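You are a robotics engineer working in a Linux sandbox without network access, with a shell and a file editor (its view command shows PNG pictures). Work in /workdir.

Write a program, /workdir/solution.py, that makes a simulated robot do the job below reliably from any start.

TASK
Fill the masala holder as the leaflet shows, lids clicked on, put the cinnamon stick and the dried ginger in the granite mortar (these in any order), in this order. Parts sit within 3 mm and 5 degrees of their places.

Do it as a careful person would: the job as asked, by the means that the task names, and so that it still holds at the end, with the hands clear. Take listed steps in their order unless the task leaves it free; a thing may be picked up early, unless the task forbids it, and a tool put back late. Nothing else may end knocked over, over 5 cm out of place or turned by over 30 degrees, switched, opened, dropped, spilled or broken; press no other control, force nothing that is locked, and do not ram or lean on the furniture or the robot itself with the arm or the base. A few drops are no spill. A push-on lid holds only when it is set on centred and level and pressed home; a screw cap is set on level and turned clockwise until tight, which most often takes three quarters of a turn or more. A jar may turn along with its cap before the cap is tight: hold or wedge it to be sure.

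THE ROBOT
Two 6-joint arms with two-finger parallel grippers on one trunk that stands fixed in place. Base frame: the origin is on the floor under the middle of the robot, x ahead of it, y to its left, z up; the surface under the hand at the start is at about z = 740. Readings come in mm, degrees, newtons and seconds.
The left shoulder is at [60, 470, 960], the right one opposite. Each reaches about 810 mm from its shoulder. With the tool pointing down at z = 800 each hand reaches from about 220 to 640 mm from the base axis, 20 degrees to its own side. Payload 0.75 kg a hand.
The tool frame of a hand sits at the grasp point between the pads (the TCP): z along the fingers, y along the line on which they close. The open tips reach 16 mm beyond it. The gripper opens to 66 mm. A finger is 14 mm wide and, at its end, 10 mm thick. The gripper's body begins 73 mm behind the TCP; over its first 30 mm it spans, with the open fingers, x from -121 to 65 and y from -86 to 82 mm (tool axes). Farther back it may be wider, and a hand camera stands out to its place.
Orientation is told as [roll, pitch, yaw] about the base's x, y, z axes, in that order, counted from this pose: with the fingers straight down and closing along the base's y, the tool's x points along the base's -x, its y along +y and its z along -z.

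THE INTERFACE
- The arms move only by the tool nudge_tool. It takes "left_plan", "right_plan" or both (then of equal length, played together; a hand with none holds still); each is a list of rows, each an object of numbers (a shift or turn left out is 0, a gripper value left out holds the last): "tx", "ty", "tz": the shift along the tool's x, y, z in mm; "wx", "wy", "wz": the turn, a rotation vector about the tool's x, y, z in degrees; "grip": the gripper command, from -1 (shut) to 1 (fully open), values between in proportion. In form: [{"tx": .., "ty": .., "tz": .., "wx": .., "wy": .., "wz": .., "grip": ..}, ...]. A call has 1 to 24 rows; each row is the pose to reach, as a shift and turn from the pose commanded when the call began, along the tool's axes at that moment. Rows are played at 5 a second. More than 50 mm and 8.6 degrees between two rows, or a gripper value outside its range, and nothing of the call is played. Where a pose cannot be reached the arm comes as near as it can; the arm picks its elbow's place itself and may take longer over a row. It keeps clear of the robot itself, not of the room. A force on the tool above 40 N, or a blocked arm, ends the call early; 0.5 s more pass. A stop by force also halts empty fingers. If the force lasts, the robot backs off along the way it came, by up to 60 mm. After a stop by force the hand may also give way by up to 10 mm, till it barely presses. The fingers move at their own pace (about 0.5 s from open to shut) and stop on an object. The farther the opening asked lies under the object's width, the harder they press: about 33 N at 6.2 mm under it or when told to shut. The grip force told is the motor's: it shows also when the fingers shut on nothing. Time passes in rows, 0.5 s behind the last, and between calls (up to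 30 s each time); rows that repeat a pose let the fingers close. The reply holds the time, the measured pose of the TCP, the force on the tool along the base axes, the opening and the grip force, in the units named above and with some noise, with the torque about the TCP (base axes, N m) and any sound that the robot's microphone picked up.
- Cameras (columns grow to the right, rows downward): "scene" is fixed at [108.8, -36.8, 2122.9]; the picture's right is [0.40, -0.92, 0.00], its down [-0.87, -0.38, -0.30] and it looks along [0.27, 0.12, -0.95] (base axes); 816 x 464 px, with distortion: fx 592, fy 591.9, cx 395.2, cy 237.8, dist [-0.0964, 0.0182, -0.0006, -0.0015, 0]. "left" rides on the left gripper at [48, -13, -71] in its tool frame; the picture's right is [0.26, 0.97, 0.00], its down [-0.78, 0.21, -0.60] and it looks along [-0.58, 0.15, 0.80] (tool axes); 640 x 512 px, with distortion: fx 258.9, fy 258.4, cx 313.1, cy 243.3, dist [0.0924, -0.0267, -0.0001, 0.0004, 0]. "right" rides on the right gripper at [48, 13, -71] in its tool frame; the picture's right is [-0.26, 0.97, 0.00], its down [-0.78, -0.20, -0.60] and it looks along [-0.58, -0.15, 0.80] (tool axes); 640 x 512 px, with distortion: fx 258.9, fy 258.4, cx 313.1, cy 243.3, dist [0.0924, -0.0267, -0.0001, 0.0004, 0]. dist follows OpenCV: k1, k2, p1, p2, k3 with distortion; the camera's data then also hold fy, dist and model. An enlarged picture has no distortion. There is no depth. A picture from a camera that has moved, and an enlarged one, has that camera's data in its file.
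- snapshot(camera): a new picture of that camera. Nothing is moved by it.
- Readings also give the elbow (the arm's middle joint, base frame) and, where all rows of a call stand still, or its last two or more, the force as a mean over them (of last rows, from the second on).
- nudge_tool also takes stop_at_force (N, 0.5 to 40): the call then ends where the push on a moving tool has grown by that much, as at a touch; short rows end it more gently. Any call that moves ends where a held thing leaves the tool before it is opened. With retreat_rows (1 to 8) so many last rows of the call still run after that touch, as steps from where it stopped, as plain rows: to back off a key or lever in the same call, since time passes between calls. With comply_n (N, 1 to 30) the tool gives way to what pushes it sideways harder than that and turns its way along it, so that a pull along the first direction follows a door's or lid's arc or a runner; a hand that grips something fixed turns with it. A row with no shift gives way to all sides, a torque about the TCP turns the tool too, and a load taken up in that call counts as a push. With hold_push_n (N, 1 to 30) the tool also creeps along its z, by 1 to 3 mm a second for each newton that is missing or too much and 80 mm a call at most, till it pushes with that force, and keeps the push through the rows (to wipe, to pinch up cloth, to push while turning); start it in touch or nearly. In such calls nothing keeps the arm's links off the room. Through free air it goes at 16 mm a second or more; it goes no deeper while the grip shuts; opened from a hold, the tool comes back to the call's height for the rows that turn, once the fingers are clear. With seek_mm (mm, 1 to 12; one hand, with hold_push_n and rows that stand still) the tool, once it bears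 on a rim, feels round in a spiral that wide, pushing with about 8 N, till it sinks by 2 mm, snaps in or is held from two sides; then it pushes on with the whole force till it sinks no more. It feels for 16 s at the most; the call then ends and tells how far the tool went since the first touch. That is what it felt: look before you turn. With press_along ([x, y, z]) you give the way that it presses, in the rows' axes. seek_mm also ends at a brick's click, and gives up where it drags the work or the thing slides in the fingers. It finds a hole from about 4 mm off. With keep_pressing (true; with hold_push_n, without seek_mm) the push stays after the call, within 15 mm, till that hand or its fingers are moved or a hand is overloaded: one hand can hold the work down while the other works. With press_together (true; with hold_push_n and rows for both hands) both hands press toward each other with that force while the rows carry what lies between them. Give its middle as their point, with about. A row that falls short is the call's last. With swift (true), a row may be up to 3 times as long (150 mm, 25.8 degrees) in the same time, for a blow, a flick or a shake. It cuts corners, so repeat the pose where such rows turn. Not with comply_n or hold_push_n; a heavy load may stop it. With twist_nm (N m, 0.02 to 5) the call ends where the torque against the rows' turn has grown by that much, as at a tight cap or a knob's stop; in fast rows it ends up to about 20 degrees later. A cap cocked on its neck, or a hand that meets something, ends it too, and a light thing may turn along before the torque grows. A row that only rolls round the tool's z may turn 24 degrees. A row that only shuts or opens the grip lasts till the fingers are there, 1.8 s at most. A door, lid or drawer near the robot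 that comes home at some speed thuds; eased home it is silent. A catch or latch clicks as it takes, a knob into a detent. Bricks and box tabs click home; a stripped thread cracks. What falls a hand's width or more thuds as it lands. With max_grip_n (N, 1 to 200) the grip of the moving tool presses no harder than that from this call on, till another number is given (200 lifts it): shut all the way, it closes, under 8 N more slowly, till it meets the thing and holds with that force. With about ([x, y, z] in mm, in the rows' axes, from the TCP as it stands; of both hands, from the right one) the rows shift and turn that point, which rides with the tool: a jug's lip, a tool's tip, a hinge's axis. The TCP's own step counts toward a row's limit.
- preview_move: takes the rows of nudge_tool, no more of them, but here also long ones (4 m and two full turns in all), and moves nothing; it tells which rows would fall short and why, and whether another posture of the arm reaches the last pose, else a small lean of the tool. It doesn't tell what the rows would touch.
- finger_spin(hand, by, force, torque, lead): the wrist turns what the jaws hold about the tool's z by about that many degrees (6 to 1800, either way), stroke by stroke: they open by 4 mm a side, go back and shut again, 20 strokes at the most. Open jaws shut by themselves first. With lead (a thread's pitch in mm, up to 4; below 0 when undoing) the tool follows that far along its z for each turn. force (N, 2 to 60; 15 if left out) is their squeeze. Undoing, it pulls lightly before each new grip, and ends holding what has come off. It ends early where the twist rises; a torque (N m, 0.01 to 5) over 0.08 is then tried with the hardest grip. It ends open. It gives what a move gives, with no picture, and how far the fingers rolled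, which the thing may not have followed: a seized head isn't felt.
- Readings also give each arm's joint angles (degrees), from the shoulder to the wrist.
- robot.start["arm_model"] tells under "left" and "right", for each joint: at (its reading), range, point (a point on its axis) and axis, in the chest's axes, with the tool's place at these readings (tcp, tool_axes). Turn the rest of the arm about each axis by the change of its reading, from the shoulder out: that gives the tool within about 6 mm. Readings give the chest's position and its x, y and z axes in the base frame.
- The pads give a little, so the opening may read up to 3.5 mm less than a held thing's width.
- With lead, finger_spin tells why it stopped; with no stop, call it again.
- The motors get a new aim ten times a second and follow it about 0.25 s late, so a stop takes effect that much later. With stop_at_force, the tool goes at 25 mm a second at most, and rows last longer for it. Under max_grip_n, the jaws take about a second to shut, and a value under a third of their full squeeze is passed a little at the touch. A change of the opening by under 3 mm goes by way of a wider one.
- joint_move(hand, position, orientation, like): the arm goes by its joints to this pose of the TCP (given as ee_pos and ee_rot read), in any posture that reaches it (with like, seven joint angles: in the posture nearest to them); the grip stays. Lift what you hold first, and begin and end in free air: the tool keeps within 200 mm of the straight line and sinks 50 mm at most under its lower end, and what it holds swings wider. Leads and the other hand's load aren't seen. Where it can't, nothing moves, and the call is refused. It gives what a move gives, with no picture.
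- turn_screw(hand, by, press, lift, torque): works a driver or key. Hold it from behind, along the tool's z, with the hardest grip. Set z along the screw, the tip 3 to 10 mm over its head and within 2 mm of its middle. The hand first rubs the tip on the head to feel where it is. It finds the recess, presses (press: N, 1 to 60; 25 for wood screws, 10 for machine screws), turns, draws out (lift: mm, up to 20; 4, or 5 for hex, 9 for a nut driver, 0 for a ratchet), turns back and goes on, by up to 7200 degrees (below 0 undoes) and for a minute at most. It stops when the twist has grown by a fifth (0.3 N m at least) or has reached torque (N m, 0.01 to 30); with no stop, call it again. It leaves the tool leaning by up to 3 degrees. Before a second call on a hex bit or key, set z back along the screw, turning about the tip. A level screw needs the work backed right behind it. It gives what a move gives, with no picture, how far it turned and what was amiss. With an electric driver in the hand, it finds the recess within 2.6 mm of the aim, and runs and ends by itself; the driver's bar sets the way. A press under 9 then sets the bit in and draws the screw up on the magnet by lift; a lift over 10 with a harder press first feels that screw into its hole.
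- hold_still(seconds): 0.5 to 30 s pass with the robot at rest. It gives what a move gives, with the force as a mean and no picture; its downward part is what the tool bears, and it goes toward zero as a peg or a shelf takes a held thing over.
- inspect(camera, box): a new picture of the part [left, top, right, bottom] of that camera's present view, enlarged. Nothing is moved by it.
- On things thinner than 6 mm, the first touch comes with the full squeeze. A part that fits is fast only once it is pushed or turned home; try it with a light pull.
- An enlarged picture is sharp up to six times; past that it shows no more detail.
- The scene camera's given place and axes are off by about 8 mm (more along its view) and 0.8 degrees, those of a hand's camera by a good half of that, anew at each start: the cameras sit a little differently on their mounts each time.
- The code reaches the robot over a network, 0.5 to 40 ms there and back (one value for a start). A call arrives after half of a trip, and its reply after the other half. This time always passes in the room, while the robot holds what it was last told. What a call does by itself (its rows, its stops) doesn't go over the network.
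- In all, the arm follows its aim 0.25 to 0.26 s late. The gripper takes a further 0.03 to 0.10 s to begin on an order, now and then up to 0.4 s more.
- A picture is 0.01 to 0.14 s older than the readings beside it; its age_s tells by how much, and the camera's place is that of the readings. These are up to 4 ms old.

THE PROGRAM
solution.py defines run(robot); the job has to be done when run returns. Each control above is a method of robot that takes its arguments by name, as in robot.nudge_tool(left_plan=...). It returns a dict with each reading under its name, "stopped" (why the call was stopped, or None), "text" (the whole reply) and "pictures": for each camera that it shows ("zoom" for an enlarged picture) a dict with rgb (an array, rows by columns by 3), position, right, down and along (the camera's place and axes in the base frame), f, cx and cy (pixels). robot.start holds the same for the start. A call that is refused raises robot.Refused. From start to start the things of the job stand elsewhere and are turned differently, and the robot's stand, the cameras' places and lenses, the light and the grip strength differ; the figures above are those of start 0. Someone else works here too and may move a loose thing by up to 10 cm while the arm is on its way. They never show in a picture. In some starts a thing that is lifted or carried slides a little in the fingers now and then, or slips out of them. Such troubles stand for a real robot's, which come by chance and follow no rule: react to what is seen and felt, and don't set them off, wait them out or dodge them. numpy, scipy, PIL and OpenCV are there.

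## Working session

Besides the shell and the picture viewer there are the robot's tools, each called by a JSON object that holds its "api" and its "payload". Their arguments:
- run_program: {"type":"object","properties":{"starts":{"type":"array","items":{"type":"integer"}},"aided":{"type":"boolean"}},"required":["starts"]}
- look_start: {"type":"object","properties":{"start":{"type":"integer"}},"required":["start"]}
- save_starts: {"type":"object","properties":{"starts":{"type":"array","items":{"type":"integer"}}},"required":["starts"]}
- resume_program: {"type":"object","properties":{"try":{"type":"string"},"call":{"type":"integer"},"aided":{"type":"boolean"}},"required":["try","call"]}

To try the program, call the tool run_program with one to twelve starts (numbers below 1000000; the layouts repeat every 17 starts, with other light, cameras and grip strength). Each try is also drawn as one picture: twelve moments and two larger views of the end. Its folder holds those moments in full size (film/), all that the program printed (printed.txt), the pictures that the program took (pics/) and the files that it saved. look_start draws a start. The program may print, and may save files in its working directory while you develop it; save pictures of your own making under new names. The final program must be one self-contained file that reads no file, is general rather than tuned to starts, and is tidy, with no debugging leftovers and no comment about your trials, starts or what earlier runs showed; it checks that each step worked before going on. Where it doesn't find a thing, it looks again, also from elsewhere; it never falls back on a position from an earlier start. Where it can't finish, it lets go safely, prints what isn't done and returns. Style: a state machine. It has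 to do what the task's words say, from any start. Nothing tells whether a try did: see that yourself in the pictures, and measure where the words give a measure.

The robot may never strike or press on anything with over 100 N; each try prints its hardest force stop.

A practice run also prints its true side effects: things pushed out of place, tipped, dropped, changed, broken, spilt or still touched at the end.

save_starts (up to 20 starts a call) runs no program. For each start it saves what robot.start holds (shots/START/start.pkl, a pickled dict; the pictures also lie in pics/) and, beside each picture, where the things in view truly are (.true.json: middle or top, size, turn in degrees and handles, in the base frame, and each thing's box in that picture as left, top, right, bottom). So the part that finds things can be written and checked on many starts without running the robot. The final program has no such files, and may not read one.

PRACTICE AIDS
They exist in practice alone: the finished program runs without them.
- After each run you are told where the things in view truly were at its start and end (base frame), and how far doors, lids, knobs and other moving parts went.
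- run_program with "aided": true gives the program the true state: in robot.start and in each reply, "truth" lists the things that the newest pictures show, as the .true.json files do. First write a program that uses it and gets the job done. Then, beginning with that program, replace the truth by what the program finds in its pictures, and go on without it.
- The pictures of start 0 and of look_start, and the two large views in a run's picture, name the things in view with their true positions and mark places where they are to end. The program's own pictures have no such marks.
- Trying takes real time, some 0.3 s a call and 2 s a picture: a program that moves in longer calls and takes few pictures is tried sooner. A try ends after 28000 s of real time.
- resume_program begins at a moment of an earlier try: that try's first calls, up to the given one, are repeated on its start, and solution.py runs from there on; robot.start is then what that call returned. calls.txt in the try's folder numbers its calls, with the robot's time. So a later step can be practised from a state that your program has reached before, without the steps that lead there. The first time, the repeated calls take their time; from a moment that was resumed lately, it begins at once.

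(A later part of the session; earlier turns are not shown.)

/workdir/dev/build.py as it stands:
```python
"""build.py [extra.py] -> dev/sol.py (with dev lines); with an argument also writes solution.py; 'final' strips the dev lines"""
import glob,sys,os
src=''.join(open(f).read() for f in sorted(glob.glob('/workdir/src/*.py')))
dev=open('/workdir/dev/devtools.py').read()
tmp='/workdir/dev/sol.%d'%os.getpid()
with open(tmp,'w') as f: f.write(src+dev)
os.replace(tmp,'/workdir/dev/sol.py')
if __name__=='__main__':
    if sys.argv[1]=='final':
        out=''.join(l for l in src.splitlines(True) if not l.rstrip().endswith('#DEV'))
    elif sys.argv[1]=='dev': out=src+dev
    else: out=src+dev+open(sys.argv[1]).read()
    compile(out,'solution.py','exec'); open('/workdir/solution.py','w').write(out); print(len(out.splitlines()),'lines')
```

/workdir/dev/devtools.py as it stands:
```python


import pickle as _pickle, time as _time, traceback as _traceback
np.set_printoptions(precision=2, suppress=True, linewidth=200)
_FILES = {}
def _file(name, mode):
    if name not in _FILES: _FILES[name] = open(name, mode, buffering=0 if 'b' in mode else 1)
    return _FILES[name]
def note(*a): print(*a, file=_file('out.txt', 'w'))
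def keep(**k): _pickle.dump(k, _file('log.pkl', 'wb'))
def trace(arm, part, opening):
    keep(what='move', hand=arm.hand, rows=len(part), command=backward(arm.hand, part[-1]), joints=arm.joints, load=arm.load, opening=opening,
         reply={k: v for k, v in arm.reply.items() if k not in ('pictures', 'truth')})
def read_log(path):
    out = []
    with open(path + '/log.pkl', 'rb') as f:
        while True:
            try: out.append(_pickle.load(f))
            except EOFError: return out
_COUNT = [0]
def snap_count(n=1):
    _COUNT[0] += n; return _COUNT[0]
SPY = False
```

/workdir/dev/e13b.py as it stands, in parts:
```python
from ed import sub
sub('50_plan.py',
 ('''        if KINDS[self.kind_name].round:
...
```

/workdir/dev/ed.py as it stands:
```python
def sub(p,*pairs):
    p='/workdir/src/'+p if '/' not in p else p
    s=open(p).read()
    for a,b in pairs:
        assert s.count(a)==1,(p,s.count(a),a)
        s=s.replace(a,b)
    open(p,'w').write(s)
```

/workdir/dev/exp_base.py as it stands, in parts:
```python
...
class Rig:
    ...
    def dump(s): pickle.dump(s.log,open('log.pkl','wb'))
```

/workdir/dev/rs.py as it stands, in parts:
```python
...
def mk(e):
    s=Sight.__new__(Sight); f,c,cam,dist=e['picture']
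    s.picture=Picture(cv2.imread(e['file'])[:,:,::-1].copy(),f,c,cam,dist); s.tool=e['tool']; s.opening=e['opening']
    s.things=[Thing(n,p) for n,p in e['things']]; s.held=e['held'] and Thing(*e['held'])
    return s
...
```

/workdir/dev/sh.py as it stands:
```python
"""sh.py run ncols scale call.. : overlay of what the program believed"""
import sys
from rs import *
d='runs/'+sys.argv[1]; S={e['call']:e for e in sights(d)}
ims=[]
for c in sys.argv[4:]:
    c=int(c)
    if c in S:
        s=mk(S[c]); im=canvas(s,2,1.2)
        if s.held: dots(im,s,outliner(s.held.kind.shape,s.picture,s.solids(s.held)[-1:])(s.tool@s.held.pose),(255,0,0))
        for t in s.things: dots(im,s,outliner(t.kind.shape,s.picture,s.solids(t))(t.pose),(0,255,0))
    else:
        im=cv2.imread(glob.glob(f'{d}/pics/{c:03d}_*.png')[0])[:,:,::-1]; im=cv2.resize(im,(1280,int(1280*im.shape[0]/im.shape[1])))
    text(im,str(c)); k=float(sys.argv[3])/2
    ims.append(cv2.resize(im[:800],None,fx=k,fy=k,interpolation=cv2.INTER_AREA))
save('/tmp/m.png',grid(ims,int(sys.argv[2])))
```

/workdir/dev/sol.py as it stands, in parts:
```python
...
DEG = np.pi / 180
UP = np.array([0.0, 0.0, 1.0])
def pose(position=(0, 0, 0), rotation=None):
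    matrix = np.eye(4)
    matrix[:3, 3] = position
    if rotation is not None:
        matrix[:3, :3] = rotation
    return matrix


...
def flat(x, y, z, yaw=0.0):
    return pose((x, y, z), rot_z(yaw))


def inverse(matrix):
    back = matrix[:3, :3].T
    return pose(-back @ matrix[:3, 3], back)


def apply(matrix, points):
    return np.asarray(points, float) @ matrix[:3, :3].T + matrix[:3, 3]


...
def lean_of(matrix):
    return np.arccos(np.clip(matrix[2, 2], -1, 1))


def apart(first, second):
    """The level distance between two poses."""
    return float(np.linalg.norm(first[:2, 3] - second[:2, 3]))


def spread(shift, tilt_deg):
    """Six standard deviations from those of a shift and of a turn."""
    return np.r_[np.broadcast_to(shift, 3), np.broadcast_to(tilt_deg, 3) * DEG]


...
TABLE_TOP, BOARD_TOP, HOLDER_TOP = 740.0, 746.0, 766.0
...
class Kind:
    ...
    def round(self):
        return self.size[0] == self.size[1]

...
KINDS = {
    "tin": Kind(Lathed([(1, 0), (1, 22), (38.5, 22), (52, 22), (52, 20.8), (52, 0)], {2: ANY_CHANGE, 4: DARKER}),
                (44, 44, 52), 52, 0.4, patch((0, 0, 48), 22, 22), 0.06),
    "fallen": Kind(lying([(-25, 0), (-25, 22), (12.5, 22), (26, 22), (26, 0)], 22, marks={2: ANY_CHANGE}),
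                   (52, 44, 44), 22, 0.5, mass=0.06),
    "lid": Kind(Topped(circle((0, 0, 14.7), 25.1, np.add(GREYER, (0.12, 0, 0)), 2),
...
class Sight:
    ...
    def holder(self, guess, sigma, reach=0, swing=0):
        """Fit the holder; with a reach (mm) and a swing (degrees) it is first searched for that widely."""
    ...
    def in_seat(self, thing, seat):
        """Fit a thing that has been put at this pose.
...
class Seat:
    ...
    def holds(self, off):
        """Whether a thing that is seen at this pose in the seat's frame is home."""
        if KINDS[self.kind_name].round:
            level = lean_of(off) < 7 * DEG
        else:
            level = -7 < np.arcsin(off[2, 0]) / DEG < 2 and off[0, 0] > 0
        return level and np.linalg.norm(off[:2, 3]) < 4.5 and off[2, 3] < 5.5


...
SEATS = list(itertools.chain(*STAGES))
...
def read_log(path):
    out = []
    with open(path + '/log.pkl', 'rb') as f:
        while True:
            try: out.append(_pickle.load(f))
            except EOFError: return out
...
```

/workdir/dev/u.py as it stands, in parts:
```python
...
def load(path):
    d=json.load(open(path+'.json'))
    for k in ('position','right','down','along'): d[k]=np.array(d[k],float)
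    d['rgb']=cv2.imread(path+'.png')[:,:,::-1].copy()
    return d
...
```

```bash
cd /workdir; ./py dev/sh.py 037_start1131 2 1.1 265 267 270 272
```

```text
(no output)
```

View /tmp/m.png

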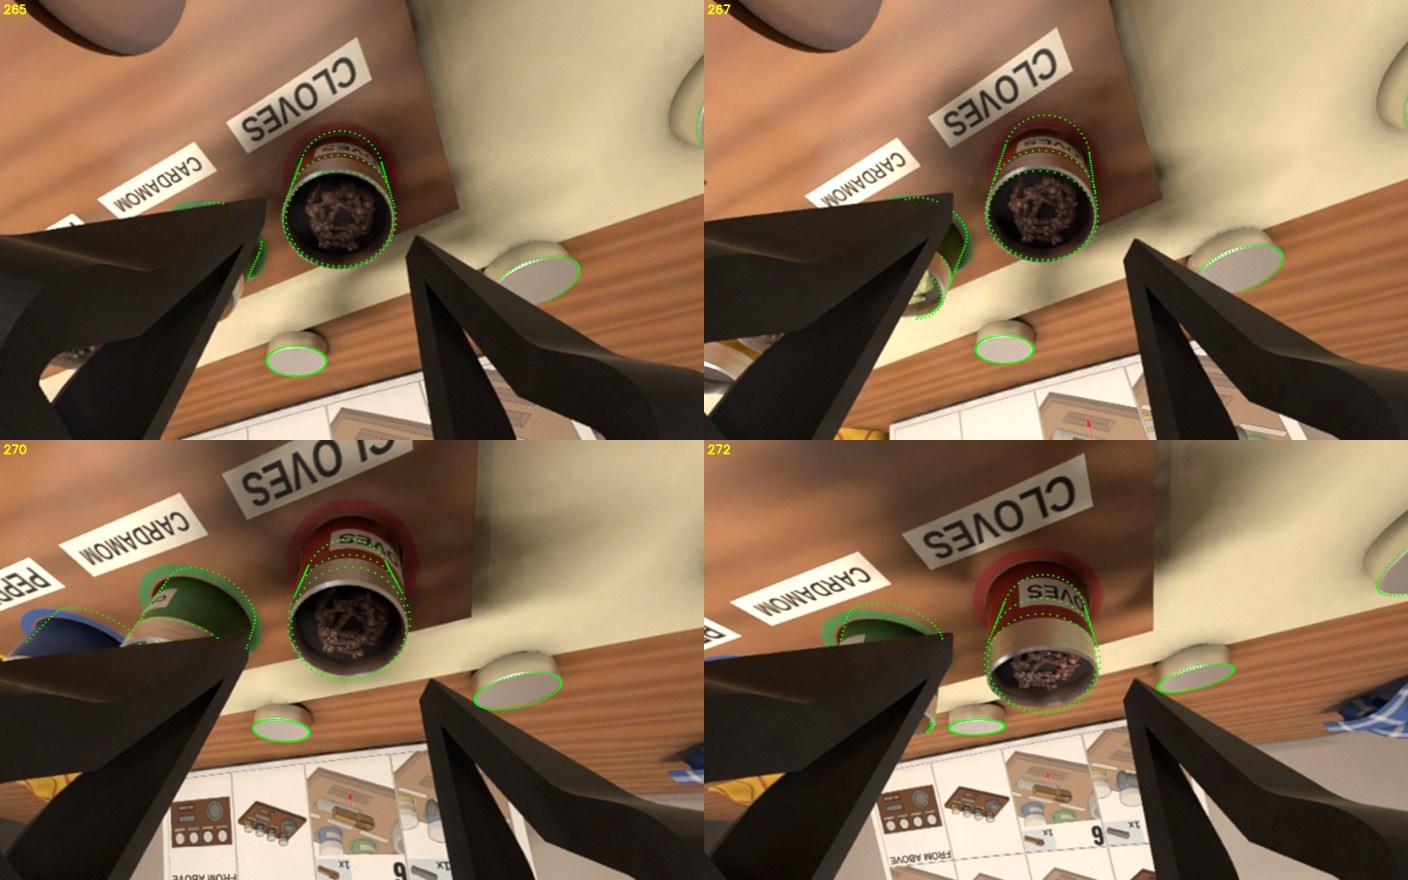

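```bash
cd /workdir; cat > dev/e13c.py <<'E'
from ed import sub
sub('50_plan.py',
 ('''        """Whether a thing that is seen at this pose in the seat's frame is home."""
        if KINDS[self.kind_name].round:
            level = lean_of(off) < 7 * DEG
        else:
            level = -7 < np.arcsin(off[2, 0]) / DEG < 2 and off[0, 0] > 0
        return level and np.linalg.norm(off[:2, 3]) < 4.5 and off[2, 3] < 5.5
''','''        """Whether a thing that is seen at this pose in the seat's frame is home; its top shows that best."""
        kind = KINDS[self.kind_name]
        level = lean_of(off) < 7 * DEG if kind.round else -7 < np.arcsin(off[2, 0]) / DEG < 2 and off[0, 0] > 0
        return level and np.linalg.norm(apply(off, UP * kind.pivot)[:2]) < 4.5 and off[2, 3] < 5.5
'''))
E
./py dev/e13c.py; python dev/build.py dev
cat > dev/ck_all.py <<'E'
"""redo all logged checks of tins, lids, mortar, scoop"""
from rs import *
import sol,sys,collections; sol.note=lambda *a:None
part=int(sys.argv[1]); out=[]
for d in sorted(glob.glob('/workdir/runs/03[13457]_start*'))[part::2]:
    files=sorted(glob.glob(d+'/pics/*.png'),key=lambda f:int(os.path.basename(f).split('_')[0]))
    files=[f for f in files if not os.path.basename(f).startswith('000')]
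    L=open(d+'/out.txt').read().split('\n'); import re
    holders=[]; titles=[]; H=None; title=None
    for l in L:
        m=re.match(r'\s+\d+ holder \[\s*(\S+)\s+(\S+)\s*\] (\S+)',l)
        if m: H=flat(float(m.group(1)),float(m.group(2)),HOLDER_TOP,float(m.group(3))*DEG)
        m=re.match(r'\s+(\w+) (left|right) to (.*) tilt',l)
        if m: title=m.group(3)
        if l.startswith('    check'): titles.append((title,H))
    state=None; k=0
    for e in read_log(d):
        if e['what']=='state': state=e['name']
        if e['what']=='sight' and state=='check':
            title,H=titles[k]; k+=1
            seat=[s for s in SEATS if s.title==title][0]
            e['file']=files[e['number']-1]; s=mk(e)
            t=min([t for t in s.things if t.name==seat.name],key=lambda t:apart(t.pose,H@seat.pose))
            h=s.holder(H,spread((3,3,2),(0.25,0.25,1)),6,2); end=h.pose@seat.pose
            f=s.in_seat(t,end); off=inverse(end)@f.pose
            out.append((d[-9:],seat.kind_name,off,f.support,h.support,seat.holds(off)))
pickle.dump(out,open('/tmp/ck%d.pkl'%part,'wb'))
E
./py dev/ck_all.py 0 & ./py dev/ck_all.py 1; wait
cat > /tmp/x.py <<'E'
from rs import *
R=pickle.load(open('/tmp/ck0.pkl','rb'))+pickle.load(open('/tmp/ck1.pkl','rb'))
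for k in ('tin','lid','mortar','pestle','scoop'):
    r=[x for x in R if x[1]==k]; p=UP*KINDS[k].pivot
    top=np.array([np.linalg.norm(apply(x[2],p)[:2]) for x in r]); foot=np.array([np.linalg.norm(x[2][:2,3]) for x in r]); lean=np.array([lean_of(x[2])/DEG for x in r]); z=np.array([x[2][2,3] for x in r])
    print(k,len(r),'top',np.sort(top)[-4:].round(1),'foot',np.sort(foot)[-4:].round(1),'lean',np.sort(lean)[-4:].round(1),'z',np.sort(z)[-4:].round(1),'least support',np.sort([x[3] for x in r])[:3].round(2))
    for x in r:
        if not x[5]: print('   amiss',x[0],x[2][:3,3].round(1),'lean %.1f pitch %.1f'%(lean_of(x[2])/DEG,np.arcsin(x[2][2,0])/DEG),'%.2f'%x[3])
E
./py /tmp/x.py
```

```text
2621 lines
tin 217 top [2.  2.1 2.3 2.4] foot [4.  4.  4.2 4.3] lean [3.5 3.6 3.9 4.6] z [0.4 0.5 0.6 1.6] least support [0.58 0.59 0.59]
lid 211 top [2.8 2.9 2.9 3.3] foot [3.1 3.1 3.3 3.7] lean [3.6 3.8 3.8 4.1] z [2.4 2.4 2.5 2.7] least support [0.64 0.65 0.65]
mortar 54 top [2.1 2.5 3.1 5.7] foot [2.9 3.2 3.5 3.6] lean [1.4 2.2 2.5 9.9] z [0.2 0.3 0.4 5.8] least support [0.84 0.87 0.88]
   amiss start1038 [-2.2  2.9  5.8] lean 9.9 pitch -5.4 0.93
pestle 57 top [3.  3.1 3.1 3.2] foot [3.  3.1 3.1 3.2] lean [0. 0. 0. 0.] z [0. 0. 0. 0.] least support [0.44 0.51 0.51]
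scoop 56 top [2.9 3.1 3.3 3.4] foot [3.1 3.6 3.8 3.9] lean [4.6 6.1 6.2 6.6] z [4.3 4.7 5.1 5.1] least support [0.72 0.8  0.81]
   amiss start1010 [2.3 2.1 1.4] lean 4.0 pitch 3.6 0.89
   amiss start1043 [ 3.6 -0.   5.1] lean 6.1 pitch 5.8 0.98
   amiss start1043 [3.  0.  4.3] lean 6.2 pitch 5.6 0.94
   amiss start1043 [3.9 0.2 5.1] lean 6.6 pitch 6.2 0.92
```

```bash
cd /workdir; python dev/build.py final; awk 'length>120{print FILENAME": "FNR}' solution.py; grep -nE 'DEV|note\(|keep\(|trace\(|[^.a-z_]open\(|pickle|truth|FLIP' solution.py; diff dev/final_036.py solution.py; cp solution.py dev/final_038.py
```

```text
2556 lines
1417a1418,1432
>     def either_way(self, thing, guess, sigma, reach):
>         """The same, but the pestle, whose ends look much alike, is also tried the other way round."""
>         yaws = (0, np.pi) if thing.name == "pestle" else (0,)
>         fits = [self.thing(thing, guess @ flat(0, 0, 0, yaw), sigma, reach) for yaw in yaws]
>         return fits[-1] if fits[-1].strength > 1.12 * fits[0].strength else fits[0]
> 
>     def in_seat(self, thing, seat):
>         """Fit a thing that has been put at this pose.
> 
>         The slot's rim would mislead a fit of the pestle's height; if it lay on the rim, its ends would be seen off.
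>         """
>         if thing.name == "pestle":
>             return self.either_way(thing, seat, spread((4, 2, 0.01), (0.01, 0.01, 2)), 9)
>         return self.thing(thing, seat, spread(4, (4, 4, 0.01 if thing.kind.round else 4)), 3)
> 
1686,1692c1701,1704
<         """Whether a thing that is seen at this pose in the seat's frame is home."""
<         if KINDS[self.kind_name].round:
<             near = np.linalg.norm(off[:2, 3]) < 4.5 and lean_of(off) < 7 * DEG
<         else:
<             most_rise = 2 if self.name == "scoop" else 6.5
<             near = np.linalg.norm(off[:2, 3]) < 5.5 and -7 < np.arcsin(off[2, 0]) / DEG < most_rise
<         return near and off[2, 3] < 5.5
---
>         """Whether a thing that is seen at this pose in the seat's frame is home; its top shows that best."""
>         kind = KINDS[self.kind_name]
>         level = lean_of(off) < 7 * DEG if kind.round else -7 < np.arcsin(off[2, 0]) / DEG < 2 and off[0, 0] > 0
>         return level and np.linalg.norm(apply(off, UP * kind.pivot)[:2]) < 4.5 and off[2, 3] < 5.5
2277c2289,2290
<         fit = self.sight(move.arm).thing(thing, move.start, sigma, reach)
---
>         sight = self.sight(move.arm)
>         fit = (sight.thing if thing.measured else sight.either_way)(thing, move.start, sigma, reach)
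2290c2303,2304
<         if not self.locate(9):
---
>         at_once = self.locate(9)
>         if not at_once:
2296d2309
<             self.travel(arm, shifted(move.start @ move.grasp, UP * (hover - goal)[2, 3]))
2298c2311,2312
<         rethink = apart(planned, move.start) > 9 or move.effort > 25 and not thing.measured
---
>         elsewhere = apart(planned, move.start) > 9 or planned[:3, 0] @ move.start[:3, 0] < 0
>         awkward = move.effort > 25 and not thing.measured
2300c2314,2318
<         return self.choose if out_of_reach or rethink else self.grasp
---
>         if out_of_reach or elsewhere or awkward:
>             return self.choose
>         if not at_once:
>             self.travel(arm, shifted(move.start @ move.grasp, UP * (hover - goal)[2, 3]))
>         return self.grasp
2462c2480
<             fit = sight.thing(thing, move.end, spread(4, (4, 4, 0.01 if thing.kind.round else 4)), 3)
---
>             fit = sight.in_seat(thing, move.end)
```

{"api": "run_program", "payload": {"starts": [1141,1142,1143,1144,1145,1147,1148,1151,1152,1153,1154,1155]}}

```text
start 1141: the program ran to its end; ended at 862 s after 630 calls; force stops 0; side effects: none; picture: runs/038_start1141/film.png
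truly, at the start (base frame, mm): teak masala holder middle [447.0, 68.0, 756.0], turned -90.0 degrees; clove tin middle [503.0, 519.0, 766.0], turned 74.0 degrees; cardamom tin middle [282.0, 269.0, 772.0], turned -125.0 degrees; pepper tin middle [358.0, 310.0, 772.0], turned 145.0 degrees; tea leaf tin middle [646.0, 408.0, 766.0], turned -73.0 degrees; granite mortar middle [426.0, -265.0, 773.0], turned -141.0 degrees; granite pestle middle [520.0, -212.0, 760.0], turned -90.0 degrees; wooden scoop middle [303.0, -249.0, 755.0], turned 33.0 degrees; steel tin lid middle [541.0, 432.0, 753.0], turned 4.0 degrees; steel tin lid middle [534.0, 286.0, 753.0], turned 97.0 degrees; steel tin lid middle [635.0, 253.0, 751.0], turned 153.0 degrees; steel tin lid middle [369.0, 479.0, 753.0], turned 40.0 degrees; cinnamon stick middle [599.0, 136.0, 754.0], turned -13.0 degrees; dried ginger middle [379.0, -147.0, 754.0], turned 128.0 degrees; cream work board middle [432.0, 68.0, 745.0], turned -90.0 degrees; leaflet middle [792.0, 57.0, 873.0], turned -91.0 degrees
truly, at the end (base frame, mm): teak masala holder middle [447.0, 68.0, 756.0], turned -90.0 degrees; clove tin middle [513.0, 187.0, 780.0], turned 45.0 degrees; cardamom tin middle [513.0, 108.0, 780.0], turned -150.0 degrees; pepper tin middle [513.0, 27.0, 780.0], turned -148.0 degrees; tea leaf tin middle [512.0, -51.0, 780.0], turned -93.0 degrees; granite mortar middle [400.0, 152.0, 781.0], turned -23.0 degrees; granite pestle middle [426.0, -6.0, 768.0], turned -90.0 degrees; wooden scoop middle [373.0, -5.0, 763.0], turned -90.0 degrees; steel tin lid middle [513.0, 27.0, 803.0], turned -26.0 degrees; steel tin lid middle [513.0, 187.0, 803.0], turned 137.0 degrees; steel tin lid middle [512.0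, -51.0, 803.0], turned 114.0 degrees; steel tin lid middle [513.0, 108.0, 803.0], turned -1.0 degrees; cinnamon stick middle [397.0, 148.0, 779.0], turned -41.0 degrees; dried ginger middle [412.0, 163.0, 780.0], turned -51.0 degrees
Setback: the mortar is not where it was

start 1142: the program ran to its end; ended at 1104 s after 700 calls; force stops 0; side effects: none; picture: runs/038_start1142/film.png
truly, at the start (base frame, mm): teak masala holder middle [497.0, 18.0, 756.0], turned -90.0 degrees; clove tin middle [371.0, 235.0, 772.0], turned 60.0 degrees; cardamom tin middle [333.0, 70.0, 772.0], turned 66.0 degrees; pepper tin middle [360.0, 386.0, 772.0], turned -15.0 degrees; tea leaf tin middle [355.0, 155.0, 772.0], turned -95.0 degrees; granite mortar middle [477.0, -334.0, 773.0], turned -130.0 degrees; granite pestle middle [570.0, -262.0, 760.0], turned -90.0 degrees; wooden scoop middle [328.0, -285.0, 755.0], turned -68.0 degrees; steel tin lid middle [724.0, 267.0, 747.0], turned -129.0 degrees; steel tin lid middle [519.0, 447.0, 752.0], turned -17.0 degrees; steel tin lid middle [682.0, 92.0, 751.0], turned 22.0 degrees; steel tin lid middle [562.0, 257.0, 753.0], turned 125.0 degrees; cinnamon stick middle [382.0, 312.0, 754.0], turned -164.0 degrees; dried ginger middle [306.0, 272.0, 754.0], turned -140.0 degrees; cream work board middle [482.0, 18.0, 745.0], turned -90.0 degrees
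truly, at the end (base frame, mm): teak masala holder middle [530.0, -24.0, 756.0], turned -90.0 degrees; clove tin middle [595.0, 96.0, 780.0], turned 133.0 degrees; cardamom tin middle [595.0, 17.0, 780.0], turned 21.0 degrees; pepper tin middle [597.0, -65.0, 780.0], turned -97.0 degrees; tea leaf tin middle [596.0, -145.0, 780.0], turned -107.0 degrees; granite mortar middle [485.0, 61.0, 781.0], turned -62.0 degrees; granite pestle middle [509.0, -101.0, 768.0], turned -89.0 degrees; wooden scoop middle [457.0, -101.0, 763.0], turned -90.0 degrees; steel tin lid middle [596.0, -145.0, 803.0], turned 132.0 degrees; steel tin lid middle [597.0, -65.0, 803.0], turned -103.0 degrees; steel tin lid middle [595.0, 17.0, 803.0], turned -14.0 degrees; steel tin lid middle [595.0, 96.0, 803.0], turned 133.0 degrees; cinnamon stick middle [474.0, 51.0, 784.0], turned 131.0 degrees; dried ginger middle [484.0, 65.0, 779.0], turned -53.0 degrees

start 1143: the program ran to its end; ended at 836 s after 547 calls; force stops 0; side effects: none; picture: runs/038_start1143/film.png
truly, at the start (base frame, mm): teak masala holder middle [461.0, 61.0, 756.0], turned -87.0 degrees; clove tin middle [349.0, 466.0, 772.0], turned 38.0 degrees; cardamom tin middle [347.0, 332.0, 772.0], turned 25.0 degrees; pepper tin middle [308.0, 203.0, 772.0], turned 162.0 degrees; tea leaf tin middle [553.0, 353.0, 772.0], turned 49.0 degrees; granite mortar middle [388.0, -180.0, 773.0], turned -88.0 degrees; granite pestle middle [546.0, -215.0, 760.0], turned -87.0 degrees; wooden scoop middle [325.0, -278.0, 755.0], turned -149.0 degrees; steel tin lid middle [546.0, 522.0, 747.0], turned -4.0 degrees; steel tin lid middle [633.0, 184.0, 752.0], turned -58.0 degrees; steel tin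 lid middle [428.0, 469.0, 753.0], turned -84.0 degrees; steel tin lid middle [627.0, 273.0, 752.0], turned -30.0 degrees; cinnamon stick middle [466.0, -141.0, 754.0], turned 138.0 degrees; dried ginger middle [283.0, -38.0, 754.0], turned 45.0 degrees; cream work board middle [446.0, 61.0, 745.0], turned -87.0 degrees
truly, at the end (base frame, mm): teak masala holder middle [461.0, 61.0, 756.0], turned -87.0 degrees; clove tin middle [522.0, 183.0, 780.0], turned -4.0 degrees; cardamom tin middle [524.0, 104.0, 780.0], turned 3.0 degrees; pepper tin middle [530.0, 24.0, 780.0], turned 106.0 degrees; tea leaf tin middle [532.0, -56.0, 780.0], turned -14.0 degrees; granite mortar middle [412.0, 143.0, 781.0], turned -136.0 degrees; granite pestle middle [441.0, -14.0, 768.0], turned -87.0 degrees; wooden scoop middle [389.0, -17.0, 763.0], turned -88.0 degrees; steel tin lid middle [532.0, -56.0, 803.0], turned -149.0 degrees; steel tin lid middle [522.0, 183.0, 803.0], turned -46.0 degrees; steel tin lid middle [524.0, 104.0, 803.0], turned -122.0 degrees; steel tin lid middle [530.0, 24.0, 803.0], turned -46.0 degrees; cinnamon stick middle [412.0, 142.0, 779.0], turned 137.0 degrees; dried ginger middle [413.0, 141.0, 795.0], turned -50.0 degrees

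start 1144: the program ran to its end; ended at 978 s after 636 calls; force stops 0; side effects: none; picture: runs/038_start1144/film.png
truly, at the start (base frame, mm): teak masala holder middle [497.0, 68.0, 756.0], turned -90.0 degrees; cardamom tin middle [335.0, 298.0, 772.0], turned 130.0 degrees; pepper tin middle [625.0, 296.0, 772.0], turned -132.0 degrees; tea leaf tin middle [344.0, 214.0, 772.0], turned 3.0 degrees; granite mortar middle [452.0, -177.0, 773.0], turned 90.0 degrees; granite pestle middle [570.0, -212.0, 760.0], turned -90.0 degrees; wooden scoop middle [406.0, -286.0, 755.0], turned -118.0 degrees; steel tin lid middle [721.0, 365.0, 747.0], turned -57.0 degrees; steel tin lid middle [612.0, 405.0, 753.0], turned 117.0 degrees; steel tin lid middle [507.0, 507.0, 751.0], turned -178.0 degrees; steel tin lid middle [376.0, 449.0, 753.0], turned -95.0 degrees; cinnamon stick middle [341.0, -161.0, 754.0], turned -45.0 degrees; dried ginger middle [328.0, -60.0, 754.0], turned 140.0 degrees; cream work board middle [482.0, 68.0, 745.0], turned -90.0 degrees; leaflet middle [810.0, 79.0, 873.0], turned -96.0 degrees
truly, at the end (base frame, mm): teak masala holder middle [496.0, 68.0, 756.0], turned -90.0 degrees; clove tin middle [562.0, 188.0, 780.0], turned 140.0 degrees; cardamom tin middle [561.0, 108.0, 780.0], turned -174.0 degrees; pepper tin middle [561.0, 28.0, 780.0], turned -147.0 degrees; tea leaf tin middle [562.0, -53.0, 780.0], turned -24.0 degrees; granite mortar middle [451.0, 151.0, 781.0], turned 112.0 degrees; granite pestle middle [472.0, -9.0, 768.0], turned -90.0 degrees; wooden scoop middle [420.0, -7.0, 763.0], turned -90.0 degrees; steel tin lid middle [562.0, -53.0, 803.0], turned -125.0 degrees; steel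 tin lid middle [561.0, 28.0, 803.0], turned 101.0 degrees; steel tin lid middle [561.0, 108.0, 803.0], turned 105.0 degrees; steel tin lid middle [562.0, 188.0, 803.0], turned -111.0 degrees; cinnamon stick middle [451.0, 151.0, 779.0], turned -37.0 degrees; dried ginger middle [451.0, 152.0, 795.0], turned 137.0 degrees

start 1145: the program ran to its end; ended at 977 s after 634 calls; force stops 0; side effects: none; picture: runs/038_start1145/film.png
truly, at the start (base frame, mm): teak masala holder middle [547.0, 18.0, 756.0], turned -90.0 degrees; clove tin middle [366.0, 191.0, 772.0], turned -140.0 degrees; cardamom tin middle [554.0, 423.0, 772.0], turned 83.0 degrees; pepper tin middle [479.0, 374.0, 772.0], turned 61.0 degrees; tea leaf tin middle [763.0, 362.0, 766.0], turned 40.0 degrees; granite mortar middle [495.0, -351.0, 773.0], turned -81.0 degrees; granite pestle middle [620.0, -262.0, 760.0], turned -90.0 degrees; wooden scoop middle [521.0, -241.0, 755.0], turned 135.0 degrees; steel tin lid middle [701.0, 469.0, 747.0], turned -23.0 degrees; steel tin lid middle [545.0, 268.0, 753.0], turned -163.0 degrees; steel tin lid middle [654.0, 360.0, 753.0], turned -33.0 degrees; steel tin lid middle [735.0, 227.0, 751.0], turned -151.0 degrees; cinnamon stick middle [404.0, 30.0, 754.0], turned 88.0 degrees; dried ginger middle [391.0, -77.0, 754.0], turned -102.0 degrees; cream work board middle [532.0, 18.0, 745.0], turned -90.0 degrees
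truly, at the end (base frame, mm): teak masala holder middle [547.0, 18.0, 756.0], turned -90.0 degrees; clove tin middle [614.0, 137.0, 780.0], turned -98.0 degrees; cardamom tin middle [613.0, 59.0, 780.0], turned -13.0 degrees; pepper tin middle [612.0, -23.0, 780.0], turned -19.0 degrees; tea leaf tin middle [612.0, -101.0, 780.0], turned 23.0 degrees; granite mortar middle [500.0, 103.0, 781.0], turned 43.0 degrees; granite pestle middle [524.0, -58.0, 768.0], turned -90.0 degrees; wooden scoop middle [472.0, -55.0, 763.0], turned -90.0 degrees; steel tin lid middle [613.0, 59.0, 803.0], turned -50.0 degrees; steel tin lid middle [612.0, -23.0, 803.0], turned 159.0 degrees; steel tin lid middle [612.0, -101.0, 803.0], turned -89.0 degrees; steel tin lid middle [614.0, 137.0, 803.0], turned 156.0 degrees; cinnamon stick middle [493.0, 91.0, 783.0], turned 148.0 degrees; dried ginger middle [502.0, 106.0, 779.0], turned -42.0 degrees

start 1147: the program ran to its end; ended at 934 s after 630 calls; force stops 0; side effects: none; picture: runs/038_start1147/film.png
truly, at the start (base frame, mm): teak masala holder middle [507.0, -44.0, 756.0], turned -90.0 degrees; clove tin middle [318.0, 127.0, 772.0], turned 178.0 degrees; cardamom tin middle [538.0, 458.0, 766.0], turned -74.0 degrees; pepper tin middle [436.0, 388.0, 770.0], turned 169.0 degrees; tea leaf tin middle [694.0, 76.0, 769.0], turned -119.0 degrees; granite mortar middle [475.0, -339.0, 773.0], turned -160.0 degrees; granite pestle middle [581.0, -324.0, 760.0], turned -90.0 degrees; wooden scoop middle [355.0, -227.0, 755.0], turned 113.0 degrees; steel tin lid middle [513.0, 289.0, 753.0], turned -9.0 degrees; steel tin lid middle [489.0, 189.0, 753.0], turned 137.0 degrees; steel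 tin lid middle [655.0, 331.0, 753.0], turned 54.0 degrees; steel tin lid middle [662.0, 190.0, 753.0], turned -102.0 degrees; cinnamon stick middle [377.0, 191.0, 754.0], turned -138.0 degrees; dried ginger middle [364.0, -66.0, 754.0], turned 20.0 degrees; cream work board middle [492.0, -44.0, 745.0], turned -90.0 degrees
truly, at the end (base frame, mm): teak masala holder middle [506.0, -45.0, 756.0], turned -90.0 degrees; clove tin middle [572.0, 75.0, 780.0], turned -126.0 degrees; cardamom tin middle [573.0, -5.0, 780.0], turned -53.0 degrees; pepper tin middle [572.0, -83.0, 780.0], turned 101.0 degrees; tea leaf tin middle [571.0, -165.0, 780.0], turned 144.0 degrees; granite mortar middle [460.0, 42.0, 781.0], turned -96.0 degrees; granite pestle middle [484.0, -118.0, 768.0], turned -90.0 degrees; wooden scoop middle [432.0, -118.0, 763.0], turned -90.0 degrees; steel tin lid middle [572.0, -83.0, 803.0], turned -28.0 degrees; steel tin lid middle [571.0, -165.0, 803.0], turned 132.0 degrees; steel tin lid middle [572.0, 75.0, 803.0], turned 29.0 degrees; steel tin lid middle [573.0, -5.0, 803.0], turned -120.0 degrees; cinnamon stick middle [467.0, 34.0, 791.0], turned 133.0 degrees; dried ginger middle [461.0, 41.0, 779.0], turned 50.0 degrees
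Setback: the cardamom tin is not where it was

start 1148: the program ran to its end; ended at 748 s after 496 calls; force stops 0; side effects: none; picture: runs/038_start1148/film.png
truly, at the start (base frame, mm): teak masala holder middle [447.0, 68.0, 756.0], turned -90.0 degrees; clove tin middle [267.0, 461.0, 772.0], turned -105.0 degrees; cardamom tin middle [399.0, 506.0, 769.0], turned 19.0 degrees; pepper tin middle [281.0, 232.0, 772.0], turned -30.0 degrees; tea leaf tin middle [662.0, 174.0, 766.0], turned 45.0 degrees; granite mortar middle [299.0, -250.0, 773.0], turned -66.0 degrees; granite pestle middle [520.0, -212.0, 760.0], turned -90.0 degrees; wooden scoop middle [421.0, -282.0, 755.0], turned 149.0 degrees; steel tin lid middle [537.0, 542.0, 747.0], turned 145.0 degrees; steel tin lid middle [637.0, 81.0, 751.0], turned -42.0 degrees; steel tin lid middle [560.0, 362.0, 753.0], turned 123.0 degrees; steel tin lid middle [632.0, 268.0, 751.0], turned -12.0 degrees; cinnamon stick middle [279.0, 67.0, 754.0], turned 103.0 degrees; dried ginger middle [296.0, -29.0, 754.0], turned 113.0 degrees; cream work board middle [432.0, 68.0, 745.0], turned -90.0 degrees
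truly, at the end (base frame, mm): teak masala holder middle [448.0, 68.0, 756.0], turned -90.0 degrees; clove tin middle [515.0, 187.0, 780.0], turned -145.0 degrees; cardamom tin middle [514.0, 107.0, 780.0], turned -51.0 degrees; pepper tin middle [513.0, 28.0, 780.0], turned 44.0 degrees; tea leaf tin middle [514.0, -53.0, 780.0], turned 12.0 degrees; granite mortar middle [402.0, 152.0, 781.0], turned 103.0 degrees; granite pestle middle [427.0, -6.0, 768.0], turned -90.0 degrees; wooden scoop middle [375.0, -6.0, 763.0], turned -90.0 degrees; steel tin lid middle [514.0, 107.0, 803.0], turned 97.0 degrees; steel tin lid middle [515.0, 187.0, 803.0], turned -91.0 degrees; steel tin lid middle [513.0, 28.0, 803.0], turned 90.0 degrees; steel tin lid middle [514.0, -53.0, 803.0], turned -33.0 degrees; cinnamon stick middle [402.0, 152.0, 779.0], turned 137.0 degrees; dried ginger middle [400.0, 153.0, 795.0], turned 138.0 degrees

start 1151: the program ran to its end; ended at 781 s after 560 calls; force stops 0; side effects: none; picture: runs/038_start1151/film.png
truly, at the start (base frame, mm): teak masala holder middle [495.0, 4.0, 756.0], turned -91.0 degrees; clove tin middle [657.0, 144.0, 772.0], turned -134.0 degrees; cardamom tin middle [314.0, 166.0, 772.0], turned 57.0 degrees; pepper tin middle [337.0, 96.0, 772.0], turned 90.0 degrees; tea leaf tin middle [310.0, 354.0, 772.0], turned 128.0 degrees; granite mortar middle [448.0, -241.0, 773.0], turned 89.0 degrees; granite pestle middle [565.0, -277.0, 760.0], turned -91.0 degrees; wooden scoop middle [475.0, -362.0, 755.0], turned -141.0 degrees; steel tin lid middle [459.0, 347.0, 753.0], turned 85.0 degrees; steel tin lid middle [616.0, 226.0, 753.0], turned 40.0 degrees; steel tin lid middle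 [650.0, 424.0, 752.0], turned -139.0 degrees; steel tin lid middle [715.0, 258.0, 747.0], turned 9.0 degrees; cinnamon stick middle [427.0, 207.0, 754.0], turned 152.0 degrees; dried ginger middle [348.0, -3.0, 754.0], turned 11.0 degrees; cream work board middle [480.0, 4.0, 745.0], turned -91.0 degrees
truly, at the end (base frame, mm): teak masala holder middle [495.0, 4.0, 756.0], turned -91.0 degrees; clove tin middle [561.0, 124.0, 780.0], turned -140.0 degrees; cardamom tin middle [560.0, 43.0, 780.0], turned 6.0 degrees; pepper tin middle [562.0, -37.0, 780.0], turned 78.0 degrees; tea leaf tin middle [559.0, -117.0, 780.0], turned 68.0 degrees; granite mortar middle [450.0, 89.0, 781.0], turned 63.0 degrees; granite pestle middle [474.0, -70.0, 768.0], turned -91.0 degrees; wooden scoop middle [422.0, -71.0, 763.0], turned -91.0 degrees; steel tin lid middle [561.0, 124.0, 803.0], turned 67.0 degrees; steel tin lid middle [560.0, 43.0, 803.0], turned 33.0 degrees; steel tin lid middle [562.0, -37.0, 803.0], turned 143.0 degrees; steel tin lid middle [559.0, -117.0, 803.0], turned -37.0 degrees; cinnamon stick middle [450.0, 90.0, 779.0], turned 136.0 degrees; dried ginger middle [451.0, 88.0, 795.0], turned -47.0 degrees

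start 1152: the program ran to its end; ended at 835 s after 565 calls; force stops 0; side effects: none; picture: runs/038_start1152/film.png
truly, at the start (base frame, mm): teak masala holder middle [509.0, 77.0, 756.0], turned -96.0 degrees; clove tin middle [410.0, 407.0, 772.0], turned -20.0 degrees; cardamom tin middle [614.0, 387.0, 772.0], turned -79.0 degrees; pepper tin middle [307.0, 424.0, 772.0], turned -133.0 degrees; tea leaf tin middle [696.0, 117.0, 766.0], turned 90.0 degrees; granite mortar middle [461.0, -234.0, 773.0], turned 116.0 degrees; granite pestle middle [570.0, -212.0, 760.0], turned -90.0 degrees; wooden scoop middle [363.0, -210.0, 755.0], turned 90.0 degrees; steel tin lid middle [544.0, 490.0, 753.0], turned 46.0 degrees; steel tin lid middle [684.0, 249.0, 751.0], turned 48.0 degrees; steel tin lid middle [541.0, 329.0, 753.0], turned 168.0 degrees; steel tin lid middle [699.0, 415.0, 747.0], turned -125.0 degrees; cinnamon stick middle [335.0, 64.0, 754.0], turned 40.0 degrees; dried ginger middle [324.0, 195.0, 754.0], turned 64.0 degrees; cream work board middle [482.0, 68.0, 745.0], turned -90.0 degrees
truly, at the end (base frame, mm): teak masala holder middle [509.0, 77.0, 756.0], turned -96.0 degrees; clove tin middle [587.0, 188.0, 780.0], turned -51.0 degrees; cardamom tin middle [579.0, 109.0, 780.0], turned -111.0 degrees; pepper tin middle [569.0, 31.0, 780.0], turned -78.0 degrees; tea leaf tin middle [561.0, -50.0, 780.0], turned 74.0 degrees; granite mortar middle [473.0, 165.0, 781.0], turned -107.0 degrees; granite pestle middle [477.0, 3.0, 768.0], turned -97.0 degrees; wooden scoop middle [428.0, 9.0, 763.0], turned -96.0 degrees; steel tin lid middle [561.0, -50.0, 803.0], turned -38.0 degrees; steel tin lid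 middle [587.0, 188.0, 803.0], turned 36.0 degrees; steel tin lid middle [579.0, 109.0, 803.0], turned 149.0 degrees; steel tin lid middle [569.0, 31.0, 803.0], turned -161.0 degrees; cinnamon stick middle [472.0, 164.0, 779.0], turned 144.0 degrees; dried ginger middle [470.0, 167.0, 795.0], turned 140.0 degrees
Setback: stopped in row 8 (right hand): the held thing left the tool; the commanded pose is now the measured one

start 1153: the program ran to its end; ended at 34 s after 54 calls; force stops 0; side effects: none; picture: runs/038_start1153/film.png
truly, at the start (base frame, mm): teak masala holder middle [533.0, -159.0, 756.0], turned -88.0 degrees; clove tin middle [566.0, 112.0, 772.0], turned -17.0 degrees; cardamom tin middle [442.0, 79.0, 772.0], turned -46.0 degrees; pepper tin middle [356.0, 202.0, 772.0], turned 15.0 degrees; tea leaf tin middle [395.0, 275.0, 772.0], turned -159.0 degrees; granite mortar middle [481.0, -453.0, 773.0], turned 169.0 degrees; granite pestle middle [567.0, -401.0, 760.0], turned -91.0 degrees; wooden scoop middle [353.0, -443.0, 755.0], turned -150.0 degrees; steel tin lid middle [327.0, 34.0, 753.0], turned -92.0 degrees; steel tin lid middle [485.0, 315.0, 751.0], turned 19.0 degrees; steel tin lid middle [599.0, 188.0, 753.0], turned -123.0 degrees; steel tin lid middle [597.0, 296.0, 753.0], turned 51.0 degrees; cinnamon stick middle [315.0, -43.0, 754.0], turned 63.0 degrees; dried ginger middle [333.0, -273.0, 754.0], turned 56.0 degrees; cream work board middle [485.0, -119.0, 745.0], turned -91.0 degrees
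truly, at the end (base frame, mm): teak masala holder middle [533.0, -159.0, 756.0], turned -88.0 degrees; clove tin middle [566.0, 112.0, 772.0], turned -17.0 degrees; cardamom tin middle [442.0, 79.0, 772.0], turned -46.0 degrees; pepper tin middle [356.0, 202.0, 772.0], turned 15.0 degrees; tea leaf tin middle [395.0, 275.0, 772.0], turned -159.0 degrees; granite mortar middle [481.0, -453.0, 773.0], turned 169.0 degrees; granite pestle middle [567.0, -401.0, 760.0], turned -91.0 degrees; wooden scoop middle [353.0, -443.0, 755.0], turned -150.0 degrees; steel tin lid middle [327.0, 34.0, 753.0], turned -92.0 degrees; steel tin lid middle [485.0, 315.0, 751.0], turned 19.0 degrees; steel tin lid middle [599.0, 188.0, 753.0], turned -123.0 degrees; steel tin lid middle [597.0, 296.0, 753.0], turned 51.0 degrees; cinnamon stick middle [315.0, -43.0, 754.0], turned 63.0 degrees; dried ginger middle [333.0, -273.0, 754.0], turned 56.0 degrees
Setback: the holder is not in sight
Setback: the holder is not in sight
Setback: the holder is not in sight
Setback: the holder is not in sight
Setback: the holder is not in sight
Setback: the holder is not in sight
Setback: the holder is not in sight
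Setback: the holder is not in sight
Setback: the holder is not in sight
Setback: the holder is not in sight
Setback: the holder is not in sight
Setback: the holder is not in sight
Not done: clove tin in its well
Not done: cardamom tin in its well
Not done: pepper tin in its well
Not done: tea tin in its well
Not done: lid on the clove tin
Not done: lid on the cardamom tin
Not done: lid on the pepper tin
Not done: lid on the tea tin
Not done: mortar in its recess
Not done: pestle in its slot
Not done: scoop in its slot
Not done: cinnamon in the mortar
Not done: ginger in the mortar

start 1154: the program ran to its end; ended at 956 s after 693 calls; force stops 0; side effects: none; picture: runs/038_start1154/film.png
truly, at the start (base frame, mm): teak masala holder middle [447.0, -32.0, 756.0], turned -90.0 degrees; clove tin middle [280.0, 130.0, 772.0], turned -56.0 degrees; cardamom tin middle [594.0, 93.0, 772.0], turned -94.0 degrees; pepper tin middle [413.0, 396.0, 771.0], turned 88.0 degrees; tea leaf tin middle [507.0, 402.0, 770.0], turned 101.0 degrees; granite mortar middle [410.0, -395.0, 773.0], turned 38.0 degrees; granite pestle middle [520.0, -312.0, 760.0], turned -90.0 degrees; wooden scoop middle [318.0, -243.0, 755.0], turned 175.0 degrees; steel tin lid middle [653.0, 184.0, 747.0], turned -114.0 degrees; steel tin lid middle [496.0, 318.0, 753.0], turned -87.0 degrees; steel tin lid middle [304.0, 353.0, 753.0], turned -100.0 degrees; steel tin lid middle [588.0, 301.0, 753.0], turned -87.0 degrees; cinnamon stick middle [601.0, -43.0, 754.0], turned 11.0 degrees; dried ginger middle [299.0, -182.0, 754.0], turned -126.0 degrees; cream work board middle [432.0, -32.0, 745.0], turned -90.0 degrees
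truly, at the end (base frame, mm): teak masala holder middle [447.0, -32.0, 756.0], turned -90.0 degrees; clove tin middle [512.0, 87.0, 780.0], turned -9.0 degrees; cardamom tin middle [514.0, 8.0, 780.0], turned -114.0 degrees; pepper tin middle [514.0, -71.0, 780.0], turned -21.0 degrees; tea leaf tin middle [514.0, -152.0, 780.0], turned 49.0 degrees; granite mortar middle [402.0, 54.0, 781.0], turned -23.0 degrees; granite pestle middle [424.0, -108.0, 768.0], turned -90.0 degrees; wooden scoop middle [372.0, -109.0, 763.0], turned -90.0 degrees; steel tin lid middle [514.0, -71.0, 803.0], turned -127.0 degrees; steel tin lid middle [512.0, 87.0, 803.0], turned -108.0 degrees; steel tin lid middle [514.0, -152.0, 803.0], turned -130.0 degrees; steel tin lid middle [514.0, 8.0, 803.0], turned -115.0 degrees; cinnamon stick middle [402.0, 53.0, 779.0], turned 125.0 degrees; dried ginger middle [401.0, 52.0, 795.0], turned -53.0 degrees
Setback: the tea tin is not where it was

start 1155: the program ran to its end; ended at 859 s after 644 calls; force stops 0; side effects: none; picture: runs/038_start1155/film.png
truly, at the start (base frame, mm): teak masala holder middle [447.0, 68.0, 756.0], turned -90.0 degrees; clove tin middle [359.0, 501.0, 770.0], turned -83.0 degrees; cardamom tin middle [408.0, 381.0, 772.0], turned -63.0 degrees; pepper tin middle [262.0, 453.0, 772.0], turned -104.0 degrees; tea leaf tin middle [263.0, 244.0, 772.0], turned -52.0 degrees; granite mortar middle [402.0, -177.0, 773.0], turned 90.0 degrees; granite pestle middle [520.0, -212.0, 760.0], turned -90.0 degrees; wooden scoop middle [601.0, -99.0, 755.0], turned 77.0 degrees; steel tin lid middle [430.0, 458.0, 753.0], turned 0.0 degrees; steel tin lid middle [674.0, 168.0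, 747.0], turned 1.0 degrees; steel tin lid middle [602.0, 268.0, 753.0], turned -156.0 degrees; steel tin lid middle [570.0, 461.0, 753.0], turned -83.0 degrees; cinnamon stick middle [586.0, 155.0, 754.0], turned -90.0 degrees; dried ginger middle [282.0, 133.0, 754.0], turned 6.0 degrees; cream work board middle [432.0, 68.0, 745.0], turned -90.0 degrees
truly, at the end (base frame, mm): teak masala holder middle [450.0, 69.0, 756.0], turned -89.0 degrees; clove tin middle [515.0, 189.0, 780.0], turned -129.0 degrees; cardamom tin middle [516.0, 110.0, 780.0], turned -58.0 degrees; pepper tin middle [515.0, 30.0, 780.0], turned -5.0 degrees; tea leaf tin middle [513.0, -41.0, 784.0], turned 22.0 degrees; granite mortar middle [403.0, 152.0, 781.0], turned -157.0 degrees; granite pestle middle [427.0, -5.0, 768.0], turned -89.0 degrees; wooden scoop middle [378.0, -6.0, 763.0], turned -90.0 degrees; steel tin lid middle [516.0, 110.0, 803.0], turned -39.0 degrees; steel tin lid middle [502.0, -23.0, 793.0], turned -62.0 degrees; steel tin lid middle [515.0, 189.0, 803.0], turned 163.0 degrees; steel tin lid middle [515.0, 30.0, 803.0], turned -127.0 degrees; cinnamon stick middle [393.0, 142.0, 784.0], turned 131.0 degrees; dried ginger middle [405.0, 154.0, 779.0], turned -51.0 degrees
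```

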